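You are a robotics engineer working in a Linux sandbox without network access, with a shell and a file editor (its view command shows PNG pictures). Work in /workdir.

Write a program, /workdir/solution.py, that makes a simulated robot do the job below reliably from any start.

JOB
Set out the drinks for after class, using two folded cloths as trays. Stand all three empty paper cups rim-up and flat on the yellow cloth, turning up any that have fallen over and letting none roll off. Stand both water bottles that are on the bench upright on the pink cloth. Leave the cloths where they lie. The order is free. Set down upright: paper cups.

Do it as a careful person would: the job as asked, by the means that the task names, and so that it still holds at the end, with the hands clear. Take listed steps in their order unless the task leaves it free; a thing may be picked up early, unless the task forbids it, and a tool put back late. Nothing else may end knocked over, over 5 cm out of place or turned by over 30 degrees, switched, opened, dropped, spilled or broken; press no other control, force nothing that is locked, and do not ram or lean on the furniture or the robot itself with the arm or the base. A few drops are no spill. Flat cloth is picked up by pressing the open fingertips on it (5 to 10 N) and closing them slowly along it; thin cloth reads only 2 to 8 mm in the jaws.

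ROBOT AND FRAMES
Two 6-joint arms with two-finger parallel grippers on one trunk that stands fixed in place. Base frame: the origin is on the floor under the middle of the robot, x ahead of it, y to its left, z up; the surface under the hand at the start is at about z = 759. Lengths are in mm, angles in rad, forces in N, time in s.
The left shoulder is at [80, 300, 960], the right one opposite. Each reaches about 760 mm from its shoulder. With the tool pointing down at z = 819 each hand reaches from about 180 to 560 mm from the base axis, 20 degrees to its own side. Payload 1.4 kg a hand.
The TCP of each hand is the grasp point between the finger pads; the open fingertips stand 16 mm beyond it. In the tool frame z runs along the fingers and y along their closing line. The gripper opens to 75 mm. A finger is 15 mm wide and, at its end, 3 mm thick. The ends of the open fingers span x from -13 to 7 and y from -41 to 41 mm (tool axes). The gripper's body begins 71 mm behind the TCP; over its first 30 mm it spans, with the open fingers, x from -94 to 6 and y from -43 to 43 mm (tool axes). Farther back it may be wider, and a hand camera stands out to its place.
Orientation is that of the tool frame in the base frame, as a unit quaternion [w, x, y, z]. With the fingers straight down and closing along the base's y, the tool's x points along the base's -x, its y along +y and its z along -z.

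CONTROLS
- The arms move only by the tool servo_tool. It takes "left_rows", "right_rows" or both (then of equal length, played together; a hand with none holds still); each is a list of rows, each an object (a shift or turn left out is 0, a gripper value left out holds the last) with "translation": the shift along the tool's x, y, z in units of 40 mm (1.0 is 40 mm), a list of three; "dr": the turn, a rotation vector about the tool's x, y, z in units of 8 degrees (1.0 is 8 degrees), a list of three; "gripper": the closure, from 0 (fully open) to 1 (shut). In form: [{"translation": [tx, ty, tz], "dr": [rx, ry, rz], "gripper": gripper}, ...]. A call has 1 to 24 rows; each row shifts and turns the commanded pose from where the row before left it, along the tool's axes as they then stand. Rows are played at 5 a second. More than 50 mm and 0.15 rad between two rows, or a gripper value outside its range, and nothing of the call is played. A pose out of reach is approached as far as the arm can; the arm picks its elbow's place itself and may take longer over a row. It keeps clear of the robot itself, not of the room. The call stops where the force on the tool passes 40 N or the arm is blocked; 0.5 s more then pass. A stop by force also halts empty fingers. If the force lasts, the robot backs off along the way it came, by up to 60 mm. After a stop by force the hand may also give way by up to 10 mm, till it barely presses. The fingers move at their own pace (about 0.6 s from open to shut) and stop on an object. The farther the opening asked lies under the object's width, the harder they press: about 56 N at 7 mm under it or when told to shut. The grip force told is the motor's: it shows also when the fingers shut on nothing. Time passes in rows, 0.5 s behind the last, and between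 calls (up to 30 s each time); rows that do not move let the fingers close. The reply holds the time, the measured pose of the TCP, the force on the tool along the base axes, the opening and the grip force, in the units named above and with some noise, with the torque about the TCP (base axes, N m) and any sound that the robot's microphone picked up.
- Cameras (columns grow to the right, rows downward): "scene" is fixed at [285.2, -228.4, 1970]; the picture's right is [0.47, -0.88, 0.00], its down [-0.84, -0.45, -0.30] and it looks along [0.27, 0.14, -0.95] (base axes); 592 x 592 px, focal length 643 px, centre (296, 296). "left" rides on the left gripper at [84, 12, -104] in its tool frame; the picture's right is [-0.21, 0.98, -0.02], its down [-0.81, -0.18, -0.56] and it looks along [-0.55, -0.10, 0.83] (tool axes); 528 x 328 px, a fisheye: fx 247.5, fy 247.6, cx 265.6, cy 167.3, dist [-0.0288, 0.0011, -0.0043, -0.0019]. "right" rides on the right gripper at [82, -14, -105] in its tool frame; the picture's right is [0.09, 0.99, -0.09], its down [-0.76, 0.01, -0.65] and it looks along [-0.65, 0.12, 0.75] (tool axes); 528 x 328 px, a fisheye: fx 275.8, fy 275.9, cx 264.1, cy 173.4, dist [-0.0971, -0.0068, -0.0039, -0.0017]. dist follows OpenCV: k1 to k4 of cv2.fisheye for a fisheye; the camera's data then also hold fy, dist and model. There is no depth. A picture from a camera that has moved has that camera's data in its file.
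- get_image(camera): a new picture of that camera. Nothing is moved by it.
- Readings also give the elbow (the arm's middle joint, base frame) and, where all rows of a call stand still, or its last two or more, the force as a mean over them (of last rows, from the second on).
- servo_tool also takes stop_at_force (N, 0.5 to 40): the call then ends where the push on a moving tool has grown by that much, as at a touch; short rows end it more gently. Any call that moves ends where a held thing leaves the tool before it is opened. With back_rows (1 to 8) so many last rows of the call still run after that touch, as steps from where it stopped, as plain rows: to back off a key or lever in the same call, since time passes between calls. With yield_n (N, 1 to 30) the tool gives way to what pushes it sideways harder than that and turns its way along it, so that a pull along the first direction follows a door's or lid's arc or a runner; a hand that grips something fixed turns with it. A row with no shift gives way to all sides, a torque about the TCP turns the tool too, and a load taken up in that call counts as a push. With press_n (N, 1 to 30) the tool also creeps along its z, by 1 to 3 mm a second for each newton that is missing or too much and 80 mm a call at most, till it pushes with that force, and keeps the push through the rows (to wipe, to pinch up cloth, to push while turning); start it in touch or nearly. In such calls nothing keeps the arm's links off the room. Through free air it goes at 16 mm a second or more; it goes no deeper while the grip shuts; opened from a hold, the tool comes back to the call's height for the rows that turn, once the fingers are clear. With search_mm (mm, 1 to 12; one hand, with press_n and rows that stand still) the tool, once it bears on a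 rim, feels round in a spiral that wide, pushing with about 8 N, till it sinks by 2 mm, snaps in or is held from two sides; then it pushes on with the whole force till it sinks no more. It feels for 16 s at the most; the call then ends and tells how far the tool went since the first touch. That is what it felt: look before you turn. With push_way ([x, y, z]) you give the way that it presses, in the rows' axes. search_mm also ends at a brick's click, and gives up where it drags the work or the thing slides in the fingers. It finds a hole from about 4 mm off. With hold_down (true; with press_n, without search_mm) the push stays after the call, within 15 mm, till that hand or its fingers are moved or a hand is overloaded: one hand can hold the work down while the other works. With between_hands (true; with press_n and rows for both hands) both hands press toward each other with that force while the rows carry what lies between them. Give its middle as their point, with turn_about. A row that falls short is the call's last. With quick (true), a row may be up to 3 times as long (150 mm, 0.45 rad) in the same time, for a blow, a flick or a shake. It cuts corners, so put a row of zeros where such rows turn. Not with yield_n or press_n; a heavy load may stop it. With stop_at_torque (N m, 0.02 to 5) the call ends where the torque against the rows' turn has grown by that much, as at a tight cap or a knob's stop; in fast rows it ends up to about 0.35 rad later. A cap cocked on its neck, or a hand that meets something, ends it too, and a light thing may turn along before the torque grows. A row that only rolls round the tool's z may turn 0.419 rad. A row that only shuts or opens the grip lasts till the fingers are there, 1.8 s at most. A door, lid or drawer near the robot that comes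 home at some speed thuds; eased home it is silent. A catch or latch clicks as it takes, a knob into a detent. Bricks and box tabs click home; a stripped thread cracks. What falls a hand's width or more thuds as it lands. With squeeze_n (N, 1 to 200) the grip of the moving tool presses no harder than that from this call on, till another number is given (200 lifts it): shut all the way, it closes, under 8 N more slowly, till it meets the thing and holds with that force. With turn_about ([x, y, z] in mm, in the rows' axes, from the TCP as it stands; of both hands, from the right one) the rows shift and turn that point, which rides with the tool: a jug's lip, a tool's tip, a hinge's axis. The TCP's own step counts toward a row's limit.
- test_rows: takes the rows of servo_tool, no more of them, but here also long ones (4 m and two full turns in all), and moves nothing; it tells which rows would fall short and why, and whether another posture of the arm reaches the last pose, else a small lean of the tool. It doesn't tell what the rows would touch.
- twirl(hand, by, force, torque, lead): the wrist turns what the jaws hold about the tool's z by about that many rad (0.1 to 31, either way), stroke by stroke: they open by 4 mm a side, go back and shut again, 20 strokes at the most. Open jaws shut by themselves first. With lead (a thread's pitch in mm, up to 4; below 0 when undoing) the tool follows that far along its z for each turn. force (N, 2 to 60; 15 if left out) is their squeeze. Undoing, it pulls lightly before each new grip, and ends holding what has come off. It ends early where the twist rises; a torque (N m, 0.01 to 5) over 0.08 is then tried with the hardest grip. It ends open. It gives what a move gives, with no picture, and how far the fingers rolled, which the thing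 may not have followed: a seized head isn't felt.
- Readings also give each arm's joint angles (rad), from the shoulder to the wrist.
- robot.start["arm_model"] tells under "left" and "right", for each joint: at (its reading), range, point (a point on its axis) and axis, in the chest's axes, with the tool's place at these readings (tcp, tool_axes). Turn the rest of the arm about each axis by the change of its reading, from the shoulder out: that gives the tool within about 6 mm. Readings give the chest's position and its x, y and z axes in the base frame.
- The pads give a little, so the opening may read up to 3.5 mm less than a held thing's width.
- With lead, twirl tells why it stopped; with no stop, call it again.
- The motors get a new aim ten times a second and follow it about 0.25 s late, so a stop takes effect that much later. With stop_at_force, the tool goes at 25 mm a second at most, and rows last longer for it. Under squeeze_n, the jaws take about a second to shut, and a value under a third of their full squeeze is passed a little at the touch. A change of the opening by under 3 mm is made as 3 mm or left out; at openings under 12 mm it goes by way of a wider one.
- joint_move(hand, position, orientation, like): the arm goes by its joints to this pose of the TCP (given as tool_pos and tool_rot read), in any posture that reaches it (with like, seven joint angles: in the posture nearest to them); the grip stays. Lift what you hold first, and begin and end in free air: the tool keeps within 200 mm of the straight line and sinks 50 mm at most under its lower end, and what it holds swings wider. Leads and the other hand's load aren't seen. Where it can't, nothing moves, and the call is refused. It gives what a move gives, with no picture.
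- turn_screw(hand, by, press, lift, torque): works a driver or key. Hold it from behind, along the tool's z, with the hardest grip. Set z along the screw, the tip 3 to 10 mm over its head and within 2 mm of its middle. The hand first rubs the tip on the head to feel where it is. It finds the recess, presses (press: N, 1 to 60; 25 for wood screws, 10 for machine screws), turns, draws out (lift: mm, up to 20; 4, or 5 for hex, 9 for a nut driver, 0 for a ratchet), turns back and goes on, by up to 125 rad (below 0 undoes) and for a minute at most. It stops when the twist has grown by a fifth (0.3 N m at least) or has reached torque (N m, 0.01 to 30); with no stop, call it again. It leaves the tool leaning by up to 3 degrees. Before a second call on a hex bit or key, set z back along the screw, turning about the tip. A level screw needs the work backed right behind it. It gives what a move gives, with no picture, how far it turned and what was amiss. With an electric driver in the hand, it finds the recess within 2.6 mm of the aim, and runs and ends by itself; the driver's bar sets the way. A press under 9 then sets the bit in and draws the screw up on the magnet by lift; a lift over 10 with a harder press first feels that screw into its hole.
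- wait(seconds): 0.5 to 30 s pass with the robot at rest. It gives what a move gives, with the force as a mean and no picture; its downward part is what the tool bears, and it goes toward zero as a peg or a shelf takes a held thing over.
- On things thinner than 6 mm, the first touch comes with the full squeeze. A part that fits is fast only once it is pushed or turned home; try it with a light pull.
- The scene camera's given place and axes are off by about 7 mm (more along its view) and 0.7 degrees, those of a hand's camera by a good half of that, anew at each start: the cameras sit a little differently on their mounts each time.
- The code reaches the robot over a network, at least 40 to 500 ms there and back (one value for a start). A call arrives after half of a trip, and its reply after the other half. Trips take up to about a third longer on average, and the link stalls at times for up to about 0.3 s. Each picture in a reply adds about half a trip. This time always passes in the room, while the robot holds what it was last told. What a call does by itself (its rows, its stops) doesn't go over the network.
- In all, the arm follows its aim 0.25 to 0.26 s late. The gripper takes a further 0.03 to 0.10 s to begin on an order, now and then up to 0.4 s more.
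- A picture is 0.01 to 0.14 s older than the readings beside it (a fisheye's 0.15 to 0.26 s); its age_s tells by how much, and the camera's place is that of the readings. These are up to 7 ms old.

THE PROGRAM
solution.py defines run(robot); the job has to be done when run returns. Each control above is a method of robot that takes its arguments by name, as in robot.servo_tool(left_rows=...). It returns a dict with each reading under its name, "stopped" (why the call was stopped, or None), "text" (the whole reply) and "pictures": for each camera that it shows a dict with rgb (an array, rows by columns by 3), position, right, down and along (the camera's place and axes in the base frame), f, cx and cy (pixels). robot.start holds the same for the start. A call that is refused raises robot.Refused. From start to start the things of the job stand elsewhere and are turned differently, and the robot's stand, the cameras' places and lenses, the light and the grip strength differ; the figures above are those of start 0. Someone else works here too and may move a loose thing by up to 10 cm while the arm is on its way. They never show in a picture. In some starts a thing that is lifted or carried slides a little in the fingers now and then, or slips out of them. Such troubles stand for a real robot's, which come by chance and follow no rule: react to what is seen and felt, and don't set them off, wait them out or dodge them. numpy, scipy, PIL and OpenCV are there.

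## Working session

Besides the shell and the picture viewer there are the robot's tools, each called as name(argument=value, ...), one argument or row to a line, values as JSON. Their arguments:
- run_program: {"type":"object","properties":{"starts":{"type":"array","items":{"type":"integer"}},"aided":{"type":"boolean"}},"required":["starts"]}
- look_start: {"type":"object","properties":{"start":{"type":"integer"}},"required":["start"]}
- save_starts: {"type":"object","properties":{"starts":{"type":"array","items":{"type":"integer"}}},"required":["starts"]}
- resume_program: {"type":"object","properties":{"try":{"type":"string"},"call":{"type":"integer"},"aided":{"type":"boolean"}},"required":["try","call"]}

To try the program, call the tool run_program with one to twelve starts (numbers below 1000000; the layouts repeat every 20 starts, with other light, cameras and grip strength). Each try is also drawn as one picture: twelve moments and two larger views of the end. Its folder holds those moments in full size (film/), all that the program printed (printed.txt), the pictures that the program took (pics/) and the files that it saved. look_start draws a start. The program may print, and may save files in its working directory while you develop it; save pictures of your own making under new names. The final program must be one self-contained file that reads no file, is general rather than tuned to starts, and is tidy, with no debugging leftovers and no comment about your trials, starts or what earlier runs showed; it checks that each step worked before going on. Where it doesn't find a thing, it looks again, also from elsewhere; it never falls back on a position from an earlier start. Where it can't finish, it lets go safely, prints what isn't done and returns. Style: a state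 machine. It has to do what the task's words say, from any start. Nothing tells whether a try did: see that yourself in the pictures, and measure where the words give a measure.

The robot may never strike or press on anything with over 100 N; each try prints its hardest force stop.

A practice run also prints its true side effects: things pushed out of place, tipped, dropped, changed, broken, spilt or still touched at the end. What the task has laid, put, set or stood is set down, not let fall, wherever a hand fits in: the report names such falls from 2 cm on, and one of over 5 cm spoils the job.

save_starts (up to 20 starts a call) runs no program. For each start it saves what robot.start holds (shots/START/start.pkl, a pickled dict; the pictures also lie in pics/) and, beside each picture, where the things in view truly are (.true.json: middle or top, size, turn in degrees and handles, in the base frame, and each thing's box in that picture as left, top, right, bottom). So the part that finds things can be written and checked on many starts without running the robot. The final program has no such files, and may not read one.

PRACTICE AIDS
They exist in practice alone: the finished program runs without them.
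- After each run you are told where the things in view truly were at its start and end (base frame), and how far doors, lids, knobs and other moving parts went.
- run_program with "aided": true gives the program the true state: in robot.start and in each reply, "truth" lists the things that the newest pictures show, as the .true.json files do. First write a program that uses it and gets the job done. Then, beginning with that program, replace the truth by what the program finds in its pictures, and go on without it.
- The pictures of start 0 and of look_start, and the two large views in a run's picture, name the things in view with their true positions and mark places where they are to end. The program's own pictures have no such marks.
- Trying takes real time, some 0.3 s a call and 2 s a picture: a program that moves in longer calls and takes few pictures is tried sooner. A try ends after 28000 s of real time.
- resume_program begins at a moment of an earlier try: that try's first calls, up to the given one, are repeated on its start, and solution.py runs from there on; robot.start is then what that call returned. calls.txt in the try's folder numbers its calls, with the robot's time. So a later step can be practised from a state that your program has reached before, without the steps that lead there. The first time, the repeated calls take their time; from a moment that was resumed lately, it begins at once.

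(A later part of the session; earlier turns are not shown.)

View /workdir/runs/013_start2/film.png

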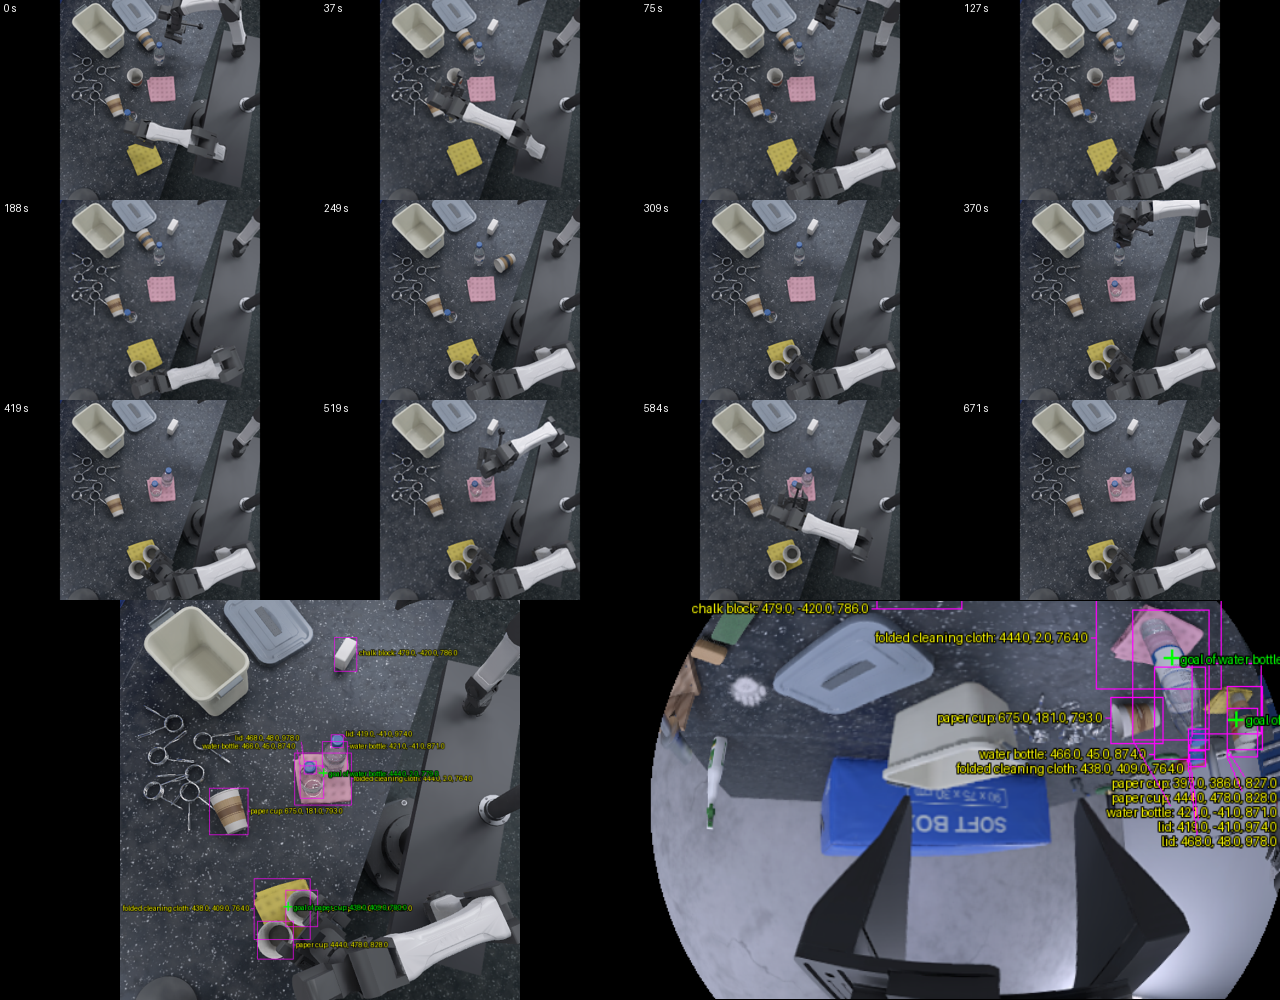

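```bash
cd /workdir && grep -v "locate\|look " runs/013_start13/log.txt | cut -c1-200 | grep -B42 "\[412\] == survey"; tail -30 runs/013_start13/printed.txt | cut -c1-200; cat src/40_bench.py | sed -n 1,193p
```

```text
[365]       vs truth [-0.5  -0.32  0.09] tilt 1 [784.0, 899.0] [510.0, 5.0, 841.0]
[365] == withdraw
[365]    way 21 2 1027.06 [ 28.88 111.38] 15.94
[371]    again cup [ 0.32 -0.42 -0.74] 0.64 tilt 0.25 low -0.26 share 0.83 like 0.78
[371]    again bottle [ 2.42  2.15 -0.66] 2.93 tilt 0.53 low 8.59 share 0.99 like 0.79
[371]    again cup [-0.66 -0.27 -0.06] 0.24 tilt 1.31 low 13.46 share 0.86 like 0.87
[371]    again bottle [-2.1  -3.53 -0.33] 2.09 tilt 1.86 low 10.43 share 1.0 like 0.76
[371]    again cup [ 0.26 -0.47 -0.62] 0.31 tilt 1.18 low 15.36 share 0.87 like 0.83
[371] == plan
[371] TRANSFER cup left rim [728.5  230.22 825.28] [-0.01 -0.01  1.  ] -> [460.5   92.05 836.23] [0. 0. 1.] z in thing [-0.07 -0.79 -0.61]
[371] == reach
[371]    way 9 2 1032.42 [106.25  19.9 ] 17.95
[379]    again cup [ 1.66 -0.17 -0.37] 0.33 tilt 0.67 low -0.09 share 0.8 like 0.92
[379]       vs truth [ 1.16 -0.95 -1.09] tilt 0 [769.0, 882.0] [729.0, 231.0, 826.0]
[379] == grasp
[383]    glide [0.6 0.  1.6] rot [ 0.2 -0.3  0.1] q [-0.07  0.91  1.06  0.23  0.19 -0.36]
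[385]    glide [-1.  -1.3  0.4] rot [-0.1  0.   0. ] q [-0.07  1.01  0.97  0.22  0.19 -0.36]
[388] closed 6.3 [ 0.56 -2.2   0.16]
[388] == lift
[390]    glide [ 0.9  0.9 -2.4] rot [-0.1  0.2 -0. ] q [-0.07  1.    0.87  0.33  0.18 -0.36]
[390]    again cup [-1.19 -1.1   0.1 ] 1.78 tilt 1.25 low 29.37 share 0.94 like 1.0
[390]       vs truth [-0.29 -1.24 -1.34] tilt 0 [799.0, 912.0] [730.0, 231.0, 856.0]
[390] == carry
[390]    place cost 0.12
[390]    way 27 2 1172.47 [29.23 19.31] 15.06
[395]    again cup [ 4.28 -2.84 -6.53] 1.44 tilt 1.5 low 36.54 share 0.46 like 0.69
[395]       vs truth [-5.21  1.78 -5.05] tilt 8 [804.0, 930.0] [471.0, 89.0, 867.0]
[395] == set_down
[400]    glide [-0.3  2.1 -0.9] [-0.6  0.8 -1.8] rot [0.1 0.1 0.1] q [-0.34  0.18  2.21 -0.19 -0.15 -0.1 ]
[402]    glide [ 0.9 -0.   1.7] rot [ 0.  -0.4 -0.1] q [-0.33  0.2   2.22 -0.23 -0.16 -0.1 ]
[402] down [1.53 0.02 1.6 ]
[402] == let_go
[406]    glide [ 0.4 -1.3  1.2] rot [-0.2 -0.3 -0.3] q [-0.31  0.02  2.23 -0.05 -0.18 -0.08]
[406]    again cup [-3.15  5.05  7.75] 1.94 tilt 1.58 low 20.14 share 0.54 like 0.85
[406]       vs truth [-12.5    5.11   2.58] tilt 3 [784.0, 902.0] [471.0, 92.0, 843.0]
[406] == withdraw
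[406]    way 7 2 897.19 [ 28.01 111.12] 28.01
[412]    again bottle [ 2.56  2.13 -0.48] 3.01 tilt 0.47 low 8.8 share 0.99 like 0.81
[412]    again cup [-0.62 -0.17 -0.08] 0.27 tilt 1.28 low 13.46 share 0.79 like 0.83
[412]    again bottle [-2.13 -3.58 -0.61] 1.98 tilt 1.79 low 10.19 share 1.0 like 0.77
[412]    again cup [ 0.22 -0.49 -0.72] 0.18 tilt 1.24 low 15.24 share 0.83 like 0.5
[412]    again cup [12.69 -6.16 -3.07] 3.06 tilt 2.6 low 16.6 share 0.85 like 0.64
[412] == survey
NOT done: 0 of 3 cups stand on the yellow cloth.
Done: 2 of 2 bottles stand on the pink cloth.
transfers 6 surveys 2 stops 0 real 745 cpu 66
# ------------------------------------------------------------------- bench

class Bench:
    """The bench top as a map of its speckles, on which pictures are located."""

    CORNER, CELL, SHAPE = np.array([200.0, -756.0]), 1.5, (1008, 536)
    PATCH = 20                                           # half a patch, in cells
    JITTER = np.array([0.35] * 3 + [0.07 * DEG] * 3)     # what no arm model explains

    def __init__(self, models, z):
        self.models, self.z = models, z
        self.speckles = self.known = self.agreed = None

    def from_above(self, view):
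        """The speckles of a picture laid on the map, and where they are sharp."""
        rows, columns = (np.arange(n // 8) * 8 + 3.5 for n in self.SHAPE)
        xy = self.CORNER + self.CELL * np.stack(np.meshgrid(columns, rows), -1)
        points = np.dstack([xy, np.full(xy.shape[:2], self.z)])
        coarse = norm(points - view.p) ** 2 / (view.f[0] * max(view.p[2] - self.z, 1))
        maps = cv2.resize(np.dstack([view.project(points), coarse]).astype(np.float32),
                          self.SHAPE[::-1])
        grey = cv2.remap(view.grey, maps[..., :2], None, cv2.INTER_LINEAR)
        valid = cv2.remap(view.plain & view.clear, maps[..., :2], None, cv2.INTER_NEAREST)
        valid[maps[..., 2] > (4.0 if view.camera in HANDS else 9.0)] = 0
        valid = cv2.erode(valid, np.ones((7, 7), np.uint8))
        ground = cv2.medianBlur(grey, 15).astype(np.float32)
        speckles = np.clip((grey - ground) / (ground + 20), -0.1, 0.8)
        _, blob, stats, _ = cv2.connectedComponentsWithStats((speckles > 0.35).astype(np.uint8))
        too_long = stats[:, 2:4].max(1) > 13
        too_long[0] = False
        valid[cv2.dilate(too_long[blob].astype(np.uint8), np.ones((13, 13), np.uint8)) > 0] = 0
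        return cv2.GaussianBlur(speckles * valid, (0, 0), 0.9), valid

    def match(self, first, second, reach, most=70):
        """Places of patches on one map, and where they are found on another."""
        (a, a_valid), (b, b_valid), w = first, second, self.PATCH
        step = np.s_[w + reach:-w - reach - 1:16]
        both = cv2.blur((a_valid & b_valid) * np.uint8(255), (2 * w, 2 * w))[step, step]
        spots = np.argwhere(both > 190) * 16 + w + reach
        found = []
        for y, x in spots[np.random.RandomState(0).permutation(len(spots))[:most]]:
            patch = a[y - w:y + w + 1, x - w:x + w + 1]
            if patch.std() < 0.012:
                continue
            m = w + reach
            fit = cv2.matchTemplate(b[y - m:y + m + 1, x - m:x + m + 1], patch,
                                    cv2.TM_CCOEFF_NORMED)
            _, best, _, (i, j) = cv2.minMaxLoc(fit)
            if best > 0.45 and 0 < i < 2 * reach and 0 < j < 2 * reach:
                found.append([x, y, x + i - reach + vertex(*fit[j, i - 1:i + 2]),
                              y + j - reach + vertex(*fit[j - 1:j + 2, i])])
        found = np.reshape(found, (-1, 2, 2)) * self.CELL + self.CORNER
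        if len(found) >= 8 and reach > 4:
            _, agree = cv2.findHomography(found[:, 0], found[:, 1], cv2.RANSAC, 2.5)
            found = found[agree[:, 0] > 0]
        found = np.concatenate([found, np.full((len(found), 2, 1), self.z)], -1)
        return (found[:, 0], found[:, 1]) if len(found) >= 8 else None

    def footprints(self, view, uv):
        """Where pixels lie on the bench, and how that changes as the camera shifts and turns."""
        at = view.on_level(uv, self.z)
        ray = at - view.p
        slide = np.eye(3)[:2] - (ray[:, :2] / ray[:, 2:])[:, :, None] * UP
        return at[:, :2], np.concatenate([slide, np.cross(ray[:, None], slide)], -1)

    def calibrate(self, views):
        """Find the arms' errors and the bench's height from overlapping pictures."""
        jitter, guess = np.zeros((len(views), 6)), self.z
        self.place(views, jitter)
        for reach, partners, most in ((36, 4, 90), (12, 5, 60), (3, 9, 60)):
            for view in views:
                view.hide_robot(self.models)
            maps = [self.from_above(view) for view in views]
            cover = np.array([valid[::8, ::8].ravel() for _, valid in maps], np.float32)
            overlap = cover @ cover.T
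            np.fill_diagonal(overlap, 0)
            pairs = set()
            for i, view in enumerate(views):
                order = np.argsort(-overlap[i])
                across = [j for j in order if views[j].camera != view.camera]
                pairs |= {(min(i, j), max(i, j)) for j in [*order[:partners], *across[:1]]}
            ties = []
            for i, j in sorted(pairs):
                found = self.match(maps[i], maps[j], reach, most)
                if found:
                    ties.append((i, j, views[i].project(found[0]), views[j].project(found[1])))
            misses = self.adjust(views, ties, jitter, guess, reach * self.CELL / 3)
            log('bundle', reach, len(pairs), len(ties), np.percentile(misses, [50, 90, 100]), self.z)  #DEV
        tied = {k for tie, miss in zip(ties, misses) if miss < 1.0 for k in tie[:2]}
        self.draw([views[k] for k in sorted(tied)])
        self.jit = jitter  #DEV
        return len(tied) / len(views)

    def place(self, views, jitter):
        for view, own in zip(views, jitter):
            view.p, view.R = self.models[view.camera].camera(view.stances[view.camera], view.mount)
            view.move(own * self.JITTER)

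    def adjust(self, views, ties, jitter, guess, slack):
        """Gauss-Newton over both arms' errors, each picture's jitter and the height."""
        n, m = len(ArmModel.SPREAD), 6 * len(views)
        block = {"left": np.s_[:n], "right": np.s_[n:2 * n]}
        usual, trust, misses = np.zeros(2 * n + m + 1), np.eye(2 * n + m + 1), []
        for hand, model in self.models.items():
            usual[block[hand]], trust[block[hand], block[hand]] = model.belief
        for scale in np.geomspace(slack, 0.8, 7):
            slopes = np.zeros((m, 2 * n + m + 1))
            slopes[:, 2 * n:-1] = np.diag(np.tile(self.JITTER, len(views)))
            slopes[2::6, -1] = -15.0
            for k, view in enumerate(views):
                slopes[6 * k:6 * k + 6, block[view.camera]] = self.models[
                    view.camera].camera_slopes(view.stances[view.camera], view.mount)
            H, g, misses = np.zeros((m, m)), np.zeros(m), []
            for i, j, uv_i, uv_j in ties:
                (a, A), (b, B) = self.footprints(views[i], uv_i), self.footprints(views[j], uv_j)
                misses.append(np.median(norm(a - b)))
                weight = 1 / (1 + (norm(a - b) / scale) ** 2)
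                J = (np.concatenate([A, -B], -1) * weight[:, None, None]).reshape(-1, 12)
                both = np.r_[6 * i:6 * i + 6, 6 * j:6 * j + 6]
                H[np.ix_(both, both)] += J.T @ J
                g[both] += J.T @ ((a - b) * weight[:, None]).ravel()
            state = np.r_[self.models["left"].state, self.models["right"].state,
                          jitter.ravel(), (self.z - guess) / 15]
            state -= np.linalg.solve(slopes.T @ H @ slopes + trust,
                                     slopes.T @ g + trust @ (state - usual))
            for hand, model in self.models.items():
                seen = slopes[:, block[hand]] / np.tile(self.JITTER, len(views))[:, None]
                model.state = state[block[hand]]
                model.doubt = np.linalg.inv(model.belief[1] + seen.T @ seen)
            jitter[:], self.z = state[2 * n:-1].reshape(-1, 6), guess + 15 * state[-1]
            self.place(views, jitter)
        return misses

    def locate(self, view):
        """Place a new picture on the map, and learn from it about the arm. True if it fits."""
        model = self.models.get(view.camera)
        if model:
            stance = view.stances[view.camera]
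            view.p, view.R = model.camera(stance, view.mount)
            slopes = model.camera_slopes(stance, view.mount)
            model.doubt[:6, :6] += np.diag((0.05 * DEG / model.SPREAD[:6]) ** 2)
            doubt = slopes @ model.doubt @ slopes.T + np.diag(self.JITTER ** 2)
        else:
            doubt = np.diag([10.0] * 3 + [DEG] * 3) ** 2
        view.hide_robot(self.models)
        expected, twist = (view.p, view.R), np.zeros(6)
        for reach in (16 if model else 36, 4):
            found = self.match(self.from_above(view), (self.speckles, self.known), reach, 120)
            if not found:
                view.p, view.R = expected
                return False
            uv = view.project(found[0])
            for scale in np.geomspace(reach, 0.7, 6):
                at, A = self.footprints(view, uv)
                miss = at - found[1][:, :2]
                weight = 1 / (1 + (norm(miss) / scale) ** 2) / 0.5
                J = (A * weight[:, None, None]).reshape(-1, 6)
                twist -= np.linalg.solve(doubt @ J.T @ J + np.eye(6),
                                         doubt @ J.T @ (miss * weight[:, None]).ravel() + twist)
                view.p, view.R = expected
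                view.move(twist)
        log('   locate', view.camera, len(uv), np.median(norm(miss)), twist[:3], twist[3:] / DEG)  #DEV
        if np.median(norm(miss)) > 1.2:
            view.p, view.R = expected
            return False
        if model:
            cross = model.doubt @ slopes.T
            model.state = model.state + cross @ np.linalg.solve(doubt, twist)
            model.doubt -= cross @ np.linalg.solve(doubt + np.linalg.inv(J.T @ J), cross.T)
        return True

    def draw(self, views):
        total, squares, count = np.zeros((3, *self.SHAPE), np.float32)
        for view in views:
            speckles, valid = self.from_above(view)
            total += speckles
            squares += speckles ** 2
            count += valid
        self.speckles, self.known = total / np.maximum(count, 1), (count > 1).astype(np.uint8)
        shared, own = (cv2.blur(sums, (21, 21)) for sums in (total ** 2 - squares,
                                                             squares * np.maximum(count - 1, 1)))
        self.agreed = cv2.morphologyEx((shared > 0.45 * own + 1e-6).astype(np.uint8), cv2.MORPH_CLOSE,
                                       np.ones((25, 25), np.uint8))

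    def proven(self, points):
        """Whether pictures agree on the speckles there, so that it is truly the bench top."""
        cells = (points[..., :2] - self.CORNER) / self.CELL
        return ndimage.map_coordinates(self.agreed, np.moveaxis(cells, -1, 0)[::-1], order=0) > 0


def vertex(before, peak, after):
    """Offset of the top of a parabola through three samples."""
    return 0.5 * (before - after) / np.minimum(before - 2 * peak + after, -1e-9)
```

```bash
cd /workdir && cat dev/looks.py && ls runs/013_start13/*.jpg | tail -6 && python3 dev/looks.py 013_start13 27 28 29 && cat src/10_kin.py | sed -n 1,301p
```

```text
import sys,glob,cv2,numpy as np
d=sorted(glob.glob('/workdir/runs/%s'%sys.argv[1]))[-1]; T=[]
for n in sys.argv[2:]:
    f=glob.glob(d+'/look%02d_*'%int(n))[0]; im=cv2.imread(f); im=cv2.resize(im,(1304,round(im.shape[0]*1304/im.shape[1]))); cv2.putText(im,f.split('/')[-1],(5,15),0,.5,(0,255,255)); T.append(im)
cv2.imwrite('/workdir/my/a.png',np.vstack(T))
runs/013_start13/look25_withdraw.jpg
runs/013_start13/look26_reach.jpg
runs/013_start13/look27_lift.jpg
runs/013_start13/look28_carry.jpg
runs/013_start13/look29_let_go.jpg
runs/013_start13/look30_withdraw.jpg
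"""Stand three paper cups on the yellow cloth and two bottles on the pink one.

The hands' cameras survey the bench. Its speckles tie the pictures together,
which calibrates the arms and gives a map on which later pictures are located.
Cups and bottles are fitted as solids of revolution. A planner picks grips,
hands and stops on the way, and a state machine (Job) moves one thing at a
time, looking before and after each step.

Lengths are in mm, angles in rad. Everything is in the base frame.
"""
import itertools
from collections import namedtuple

import cv2
import numpy as np
from scipy import ndimage
from scipy.optimize import least_squares, lsq_linear
from scipy.sparse.csgraph import dijkstra
from scipy.spatial.transform import Rotation

DEG = np.pi / 180
UP = np.array([0.0, 0.0, 1.0])
HANDS = ("left", "right")
SIDE = {"left": 1.0, "right": -1.0}
OTHER = {"left": "right", "right": "left"}


# ---------------------------------------------------------------- geometry

def norm(v):
    return np.sqrt(np.sum(np.square(v), axis=-1))


def unit(v):
    v = np.asarray(v, float)
    return v / np.maximum(norm(v), 1e-9)[..., None]


def turn(axis, angle):
    """Rotation matrices about the x (0), y (1) or z (2) axis."""
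    angle = np.asarray(angle, float)
    i, j = (axis + 1) % 3, (axis + 2) % 3
    R = np.zeros(angle.shape + (3, 3))
    R[..., axis, axis] = 1
    R[..., i, i] = R[..., j, j] = np.cos(angle)
    R[..., j, i] = np.sin(angle)
    R[..., i, j] = -R[..., j, i]
    return R


def rot_exp(vector):
    return Rotation.from_rotvec(np.array(vector, float)).as_matrix()


def rot_log(R):
    return Rotation.from_matrix(R).as_rotvec()


def transposed(R):
    return np.swapaxes(R, -1, -2)


def apply(R, v):
    return (R @ np.asarray(v, float)[..., None])[..., 0]


def frame_along(axis):
    """A rotation whose z is `axis`; its x points as far up as it can."""
    hint = UP if abs(axis[2]) < 0.9 else np.array([1.0, 0.0, 0.0])
    x = unit(hint - axis * (hint @ axis))
    return np.column_stack([x, np.cross(axis, x), axis])


def swing(a, b):
    """The least rotation that takes direction a to b."""
    return rot_exp(unit(np.cross(a, b)) * angle_between(a, b))


def ring(count):
    """Unit vectors evenly round the z axis."""
    return turn(2, np.arange(count) * 2 * np.pi / count)[..., 0]


def sphere(count):
    """Unit vectors evenly all round."""
    z = 1 - (2 * np.arange(count) + 1) / count
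    return turn(2, 2.4 * np.arange(count))[..., 0] * np.sqrt(1 - z * z)[:, None] + np.outer(z, UP)


def angle_between(a, b):
    return float(np.arccos(np.clip(unit(a) @ unit(b), -1, 1)))


# -------------------------------------------------------------- kinematics
# Joints: base yaw, shoulder, elbow, wrist pitch, wrist yaw, roll.

SHOULDER_OFFSET, UPPER_ARM, WRIST = 20.0, 264.0, 74.0
FOREARM = np.array([-60.0, 0.0, 245.0])
WRIST_TO_TCP = np.array([44.0, 0.0, 166.3])
Q_MIN = np.array([-1.9, -1.45, 0.46, -1.48, -1.45, -2.0])
Q_MAX = np.array([1.9, 2.0, 2.9, 1.48, 1.45, 2.0])
JAW_MAX = 75.0


def arm_root(hand):
    return np.array([60.0, 300.0 * SIDE[hand], 960.0])


def mirrored(hand, q):
    """A posture of the left arm, for either arm."""
    s = SIDE[hand]
    return np.asarray(q, float) * [s, 1, 1, 1, s, s]


def links(hand, q):
    """Places and axes of shoulder, elbow, wrist pitch, wrist yaw and TCP."""
    q = np.asarray(q, float)
    R0 = turn(2, q[..., 0])
    R1 = R0 @ turn(1, q[..., 1])
    R2 = R1 @ turn(1, q[..., 2])
    R3 = R2 @ turn(1, q[..., 3])
    R4 = R3 @ turn(0, -q[..., 4])
    R5 = R4 @ turn(2, q[..., 5])
    p1 = arm_root(hand) + SHOULDER_OFFSET * R0[..., 0]
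    p2 = p1 + UPPER_ARM * R1[..., 2]
    p3 = p2 + R2 @ FOREARM
    p4 = p3 + WRIST * R3[..., 2]
    return (p1, p2, p3, p4, p4 + R5 @ WRIST_TO_TCP), (R1, R2, R3, R4, R5)


def fk(hand, q):
    places, axes = links(hand, q)
    return places[-1], axes[-1]


def ik(hand, p, R):
    """Joints for tool poses; beyond reach the elbow comes out below its range."""
    w = p - R @ WRIST_TO_TCP - arm_root(hand)
    yaw = np.arctan2(w[..., 1], w[..., 0])
    M = turn(2, -yaw) @ R
    side = np.arcsin(np.clip(M[..., 1, 2], -1, 1))
    pitch = np.arctan2(M[..., 0, 2], M[..., 2, 2]) % (2 * np.pi)
    N = transposed(turn(1, pitch) @ turn(0, -side)) @ M
    roll = np.arctan2(N[..., 1, 0], N[..., 0, 0])
    out = np.hypot(w[..., 0], w[..., 1]) - SHOULDER_OFFSET - WRIST * np.sin(pitch)
    high = w[..., 2] - WRIST * np.cos(pitch)
    fore = norm(FOREARM)
    bend = np.arccos(np.clip((out**2 + high**2 - UPPER_ARM**2 - fore**2)
                             / (2 * UPPER_ARM * fore), -1, 1))
    shoulder = np.arctan2(out, high) - np.arctan2(fore * np.sin(bend),
                                                  UPPER_ARM + fore * np.cos(bend))
    elbow = bend + np.arctan2(-FOREARM[0], FOREARM[2])
    return np.stack([yaw, shoulder, elbow, pitch - shoulder - elbow, side, roll], -1)


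def joint_room(q):
    return np.minimum(q - Q_MIN, Q_MAX - q).min(-1)


def jacobian(hand, q):
    """Shift (m) and turn of the tool per turn of each joint."""
    (p1, p2, p3, p4, tcp), (R1, _, R3, _, R5) = links(hand, q)
    across = R1[..., 1]
    axes = np.stack([UP + 0 * tcp, across, across, across, -R3[..., 0], R5[..., 2]], -2)
    levers = np.stack([tcp - p for p in (arm_root(hand), p1, p2, p3, p4, p4)], -2)
    return transposed(np.concatenate([np.cross(axes, levers / 1000), axes], -1))


def joint_torques(hand, q, load=0.0):
    """Rough torques (N m) that gravity puts on the joints, `load` N at the TCP."""
    (p1, p2, p3, p4, tcp), (R1, _, R3, _, R5) = links(hand, q)
    weights = [(14, (p1 + p2) / 2), (10, (p2 + p3) / 2), (4.5, p4),
               (9, p4 + 70 * R5[..., 2]), (load, tcp)]
    joints = [(p1, R1[..., 1]), (p2, R1[..., 1]), (p3, R1[..., 1]),
              (p4, -R3[..., 0]), (p4, R5[..., 2])]
    torque = np.zeros(np.shape(q))
    for k, (pivot, axis) in enumerate(joints):
        lever = sum(w * (at - pivot) for w, at in weights[k:]) / 1000
        torque[..., k + 1] = lever[..., 0] * axis[..., 1] - lever[..., 1] * axis[..., 0]
    return torque


# Sections of a finger in the tool's axes: z, its slanted edge's x, its thickness.
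FINGER = np.array([[16, -8, 3], [8, -14, 4], [0, -20, 6], [-10, -29, 9], [-20, -40, 12],
                   [-31, -53, 16], [-41, -70, 20], [-51, -94, 25], [-68, -94, 27]], float)
FINGER_EDGE = 6.0


def finger_sections(width, side):
    """Points round each section of one finger."""
    return [np.array([[x, side * (width / 2 + y), z] for y in (0, thick)
                      for x in np.linspace(FINGER_EDGE, edge, 2 + int(-edge / 19))])
            for z, edge, thick in FINGER]


def hand_balls(camera):
    """Balls (x, y, z, radius) round the gripper's body and its camera, in the tool's axes."""
    eye = camera + [8.0, 0.0, -9.0]
    foot = np.array([-15.0, 0.0, eye[2]])
    return np.array([[x, y, -77, 19] for x in (-80, -44, -8) for y in (-32, 0, 32)]
                    + [[-44, 0, z, 32] for z in (-108, -138, -170)]
                    + [[*(foot + t * (eye - foot)), 9] for t in (0.2, 0.45, 0.7)] + [[*eye, 18]])


def arm_balls(places):
    """Balls round the forearm and the wrist's motors."""
    shoulder, elbow, wrist, knuckle, _ = places
    across = unit(np.cross(UP, wrist - shoulder))
    bend = elbow + 0.06 * (wrist - elbow) + 0.23 * np.cross(wrist - elbow, across)
    out = np.cross(unit(knuckle - wrist), across)
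    centres = [elbow] + [bend + t * (wrist - bend) for t in (0.1, 0.3, 0.47, 0.64, 0.8, 1)]
    centres += [wrist + 45 * out, knuckle + 45 * out, knuckle + 78 * out]
    return np.stack(centres, -2), np.array([50, 45, 34, 34, 34, 36, 46, 36, 36, 38.0])


Stance = namedtuple("Stance", "q play load width")


class ArmModel:
    """Where an arm truly is, given its readings. Its errors are found by sight.

    The joints have wrong zeros, bend and play. The readings make up for the
    TCP's shift by a rigid trim, which fades as the arm nears full stretch.
    """

    # Usual value and spread of each error.
    USUAL, SPREAD = np.hstack([
        np.array([[0, 0, 0, 0, 0, 0], [1.2, 1.2, 1.2, 3, 2.5, 3]]) * DEG,             # zeros
        np.array([[0, .04, .09, .18, .4, .4], [0, .03, .05, .12, .2, .3]]) * DEG,     # bend per N m
        np.array([[0, 0, 0, 0, 0, 0], [0, .03, .05, .12, .2, .3]]) * DEG,             # of payload
        np.array([[-.16, -.04, -.03, 0, -.04, 0], [.05] * 5 + [.1]]) * DEG,           # play by way
        np.array([[0, 0, 0, .12, .06, 0], [0, 0, 0, .12, .12, .15]]) * DEG,           # by weight
        np.array([[0, 0, 0], [15, 15, 10]]),                                          # trim shift
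        np.array([[0, -1, 0], [.5, .8, 1.3]]) * DEG,                                  # trim tilt
        np.array([[0, 0, 0], [5, 4, 6]]),                                             # camera shift
        np.array([[0, 0, 0], [.4, .4, .4]]) * DEG])                                   # camera tilt
    TRIMMED_AT = [[0, 0.46, 1.62, 1.04, 0, 0], [-0.5, 0.6, 1.5, 1.0, 0, 0]]

    def __init__(self, hand, mount):
        self.hand, self.mount = hand, mount          # the camera's pose on the tool, as told
        self.state = np.zeros(len(self.SPREAD))      # the errors, in spreads
        self.doubt = np.eye(len(self.SPREAD))
        for q in mirrored(hand, self.TRIMMED_AT):
            p = self.pose(q)[0]
            slopes = (self.pose(q, state=self.nudged())[0] - p).T / 1e-3
            gain = self.doubt @ slopes.T @ np.linalg.inv(
                slopes @ self.doubt @ slopes.T + 3.5 ** 2 * np.eye(3))
            self.state += gain @ (fk(hand, q)[0] - 1.5 * UP - p)
            self.doubt -= gain @ slopes @ self.doubt
        self.belief = self.state.copy(), np.linalg.inv(self.doubt)

    def nudged(self):
        return self.state + 1e-3 * np.eye(len(self.state))

    def errors(self, state=None):
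        values = self.USUAL + self.SPREAD * (self.state if state is None else state)
        return np.split(values, [6, 12, 18, 24, 30, 33, 36, 39], axis=-1)

    def joint_errors(self, q, load=0.0, play=0.0, state=None):
        zero, bend, more, by_way, by_weight, shift, tilt, _, _ = self.errors(state)
        own = joint_torques(self.hand, q)
        full = joint_torques(self.hand, q, load) if load else own
        errors = (zero + bend * full + more * (full - own) + by_way * play
                  + by_weight * np.tanh(full / 0.05))
        moved = shift + np.cross(tilt, fk(self.hand, q + errors)[0] - arm_root(self.hand))
        twist = np.concatenate([moved / 1000, tilt + 0 * moved], -1)
        J = jacobian(self.hand, q)
        trim = np.linalg.solve(transposed(J) @ J + 1e-4 * np.eye(6),
                               transposed(J) @ twist[..., None])[..., 0]
        return errors + trim * 0.15 / np.maximum(np.abs(trim).max(-1, keepdims=True), 0.15)

    def links(self, q, load=0.0, play=0.0, state=None):
        """True places of the joints and the TCP, and the tool's true axes."""
        places, axes = links(self.hand, q + self.joint_errors(q, load, play, state))
        return places, axes[-1]

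    def pose(self, q, load=0.0, play=0.0, state=None):
        places, R = self.links(q, load, play, state)
        return places[-1], R

    def readings(self, true, load=0.0, play=0.0, rounds=8):
        """What the joints read when they truly stand like this."""
        q = np.array(true, float)
        for _ in range(rounds):
            q = true - self.joint_errors(q, load, play)
        return q

    def true_mount(self):
        shift, tilt = self.errors()[7:]
        return self.mount[0] + shift, rot_exp(tilt) @ self.mount[1]

    def camera(self, stance, mount, state=None):
        p, R = self.pose(stance.q, stance.load, stance.play, state)
        shift, tilt = self.errors(state)[7:]
        return p + apply(R, mount[0] + shift), R @ rot_exp(tilt) @ mount[1]

    def camera_slopes(self, stance, mount):
        """How the camera shifts and turns with each error."""
        p, R = self.camera(stance, mount)
        ps, Rs = self.camera(stance, mount, self.nudged())
        return np.hstack([ps - p, rot_log(Rs @ R.T)]).T / 1e-3
```

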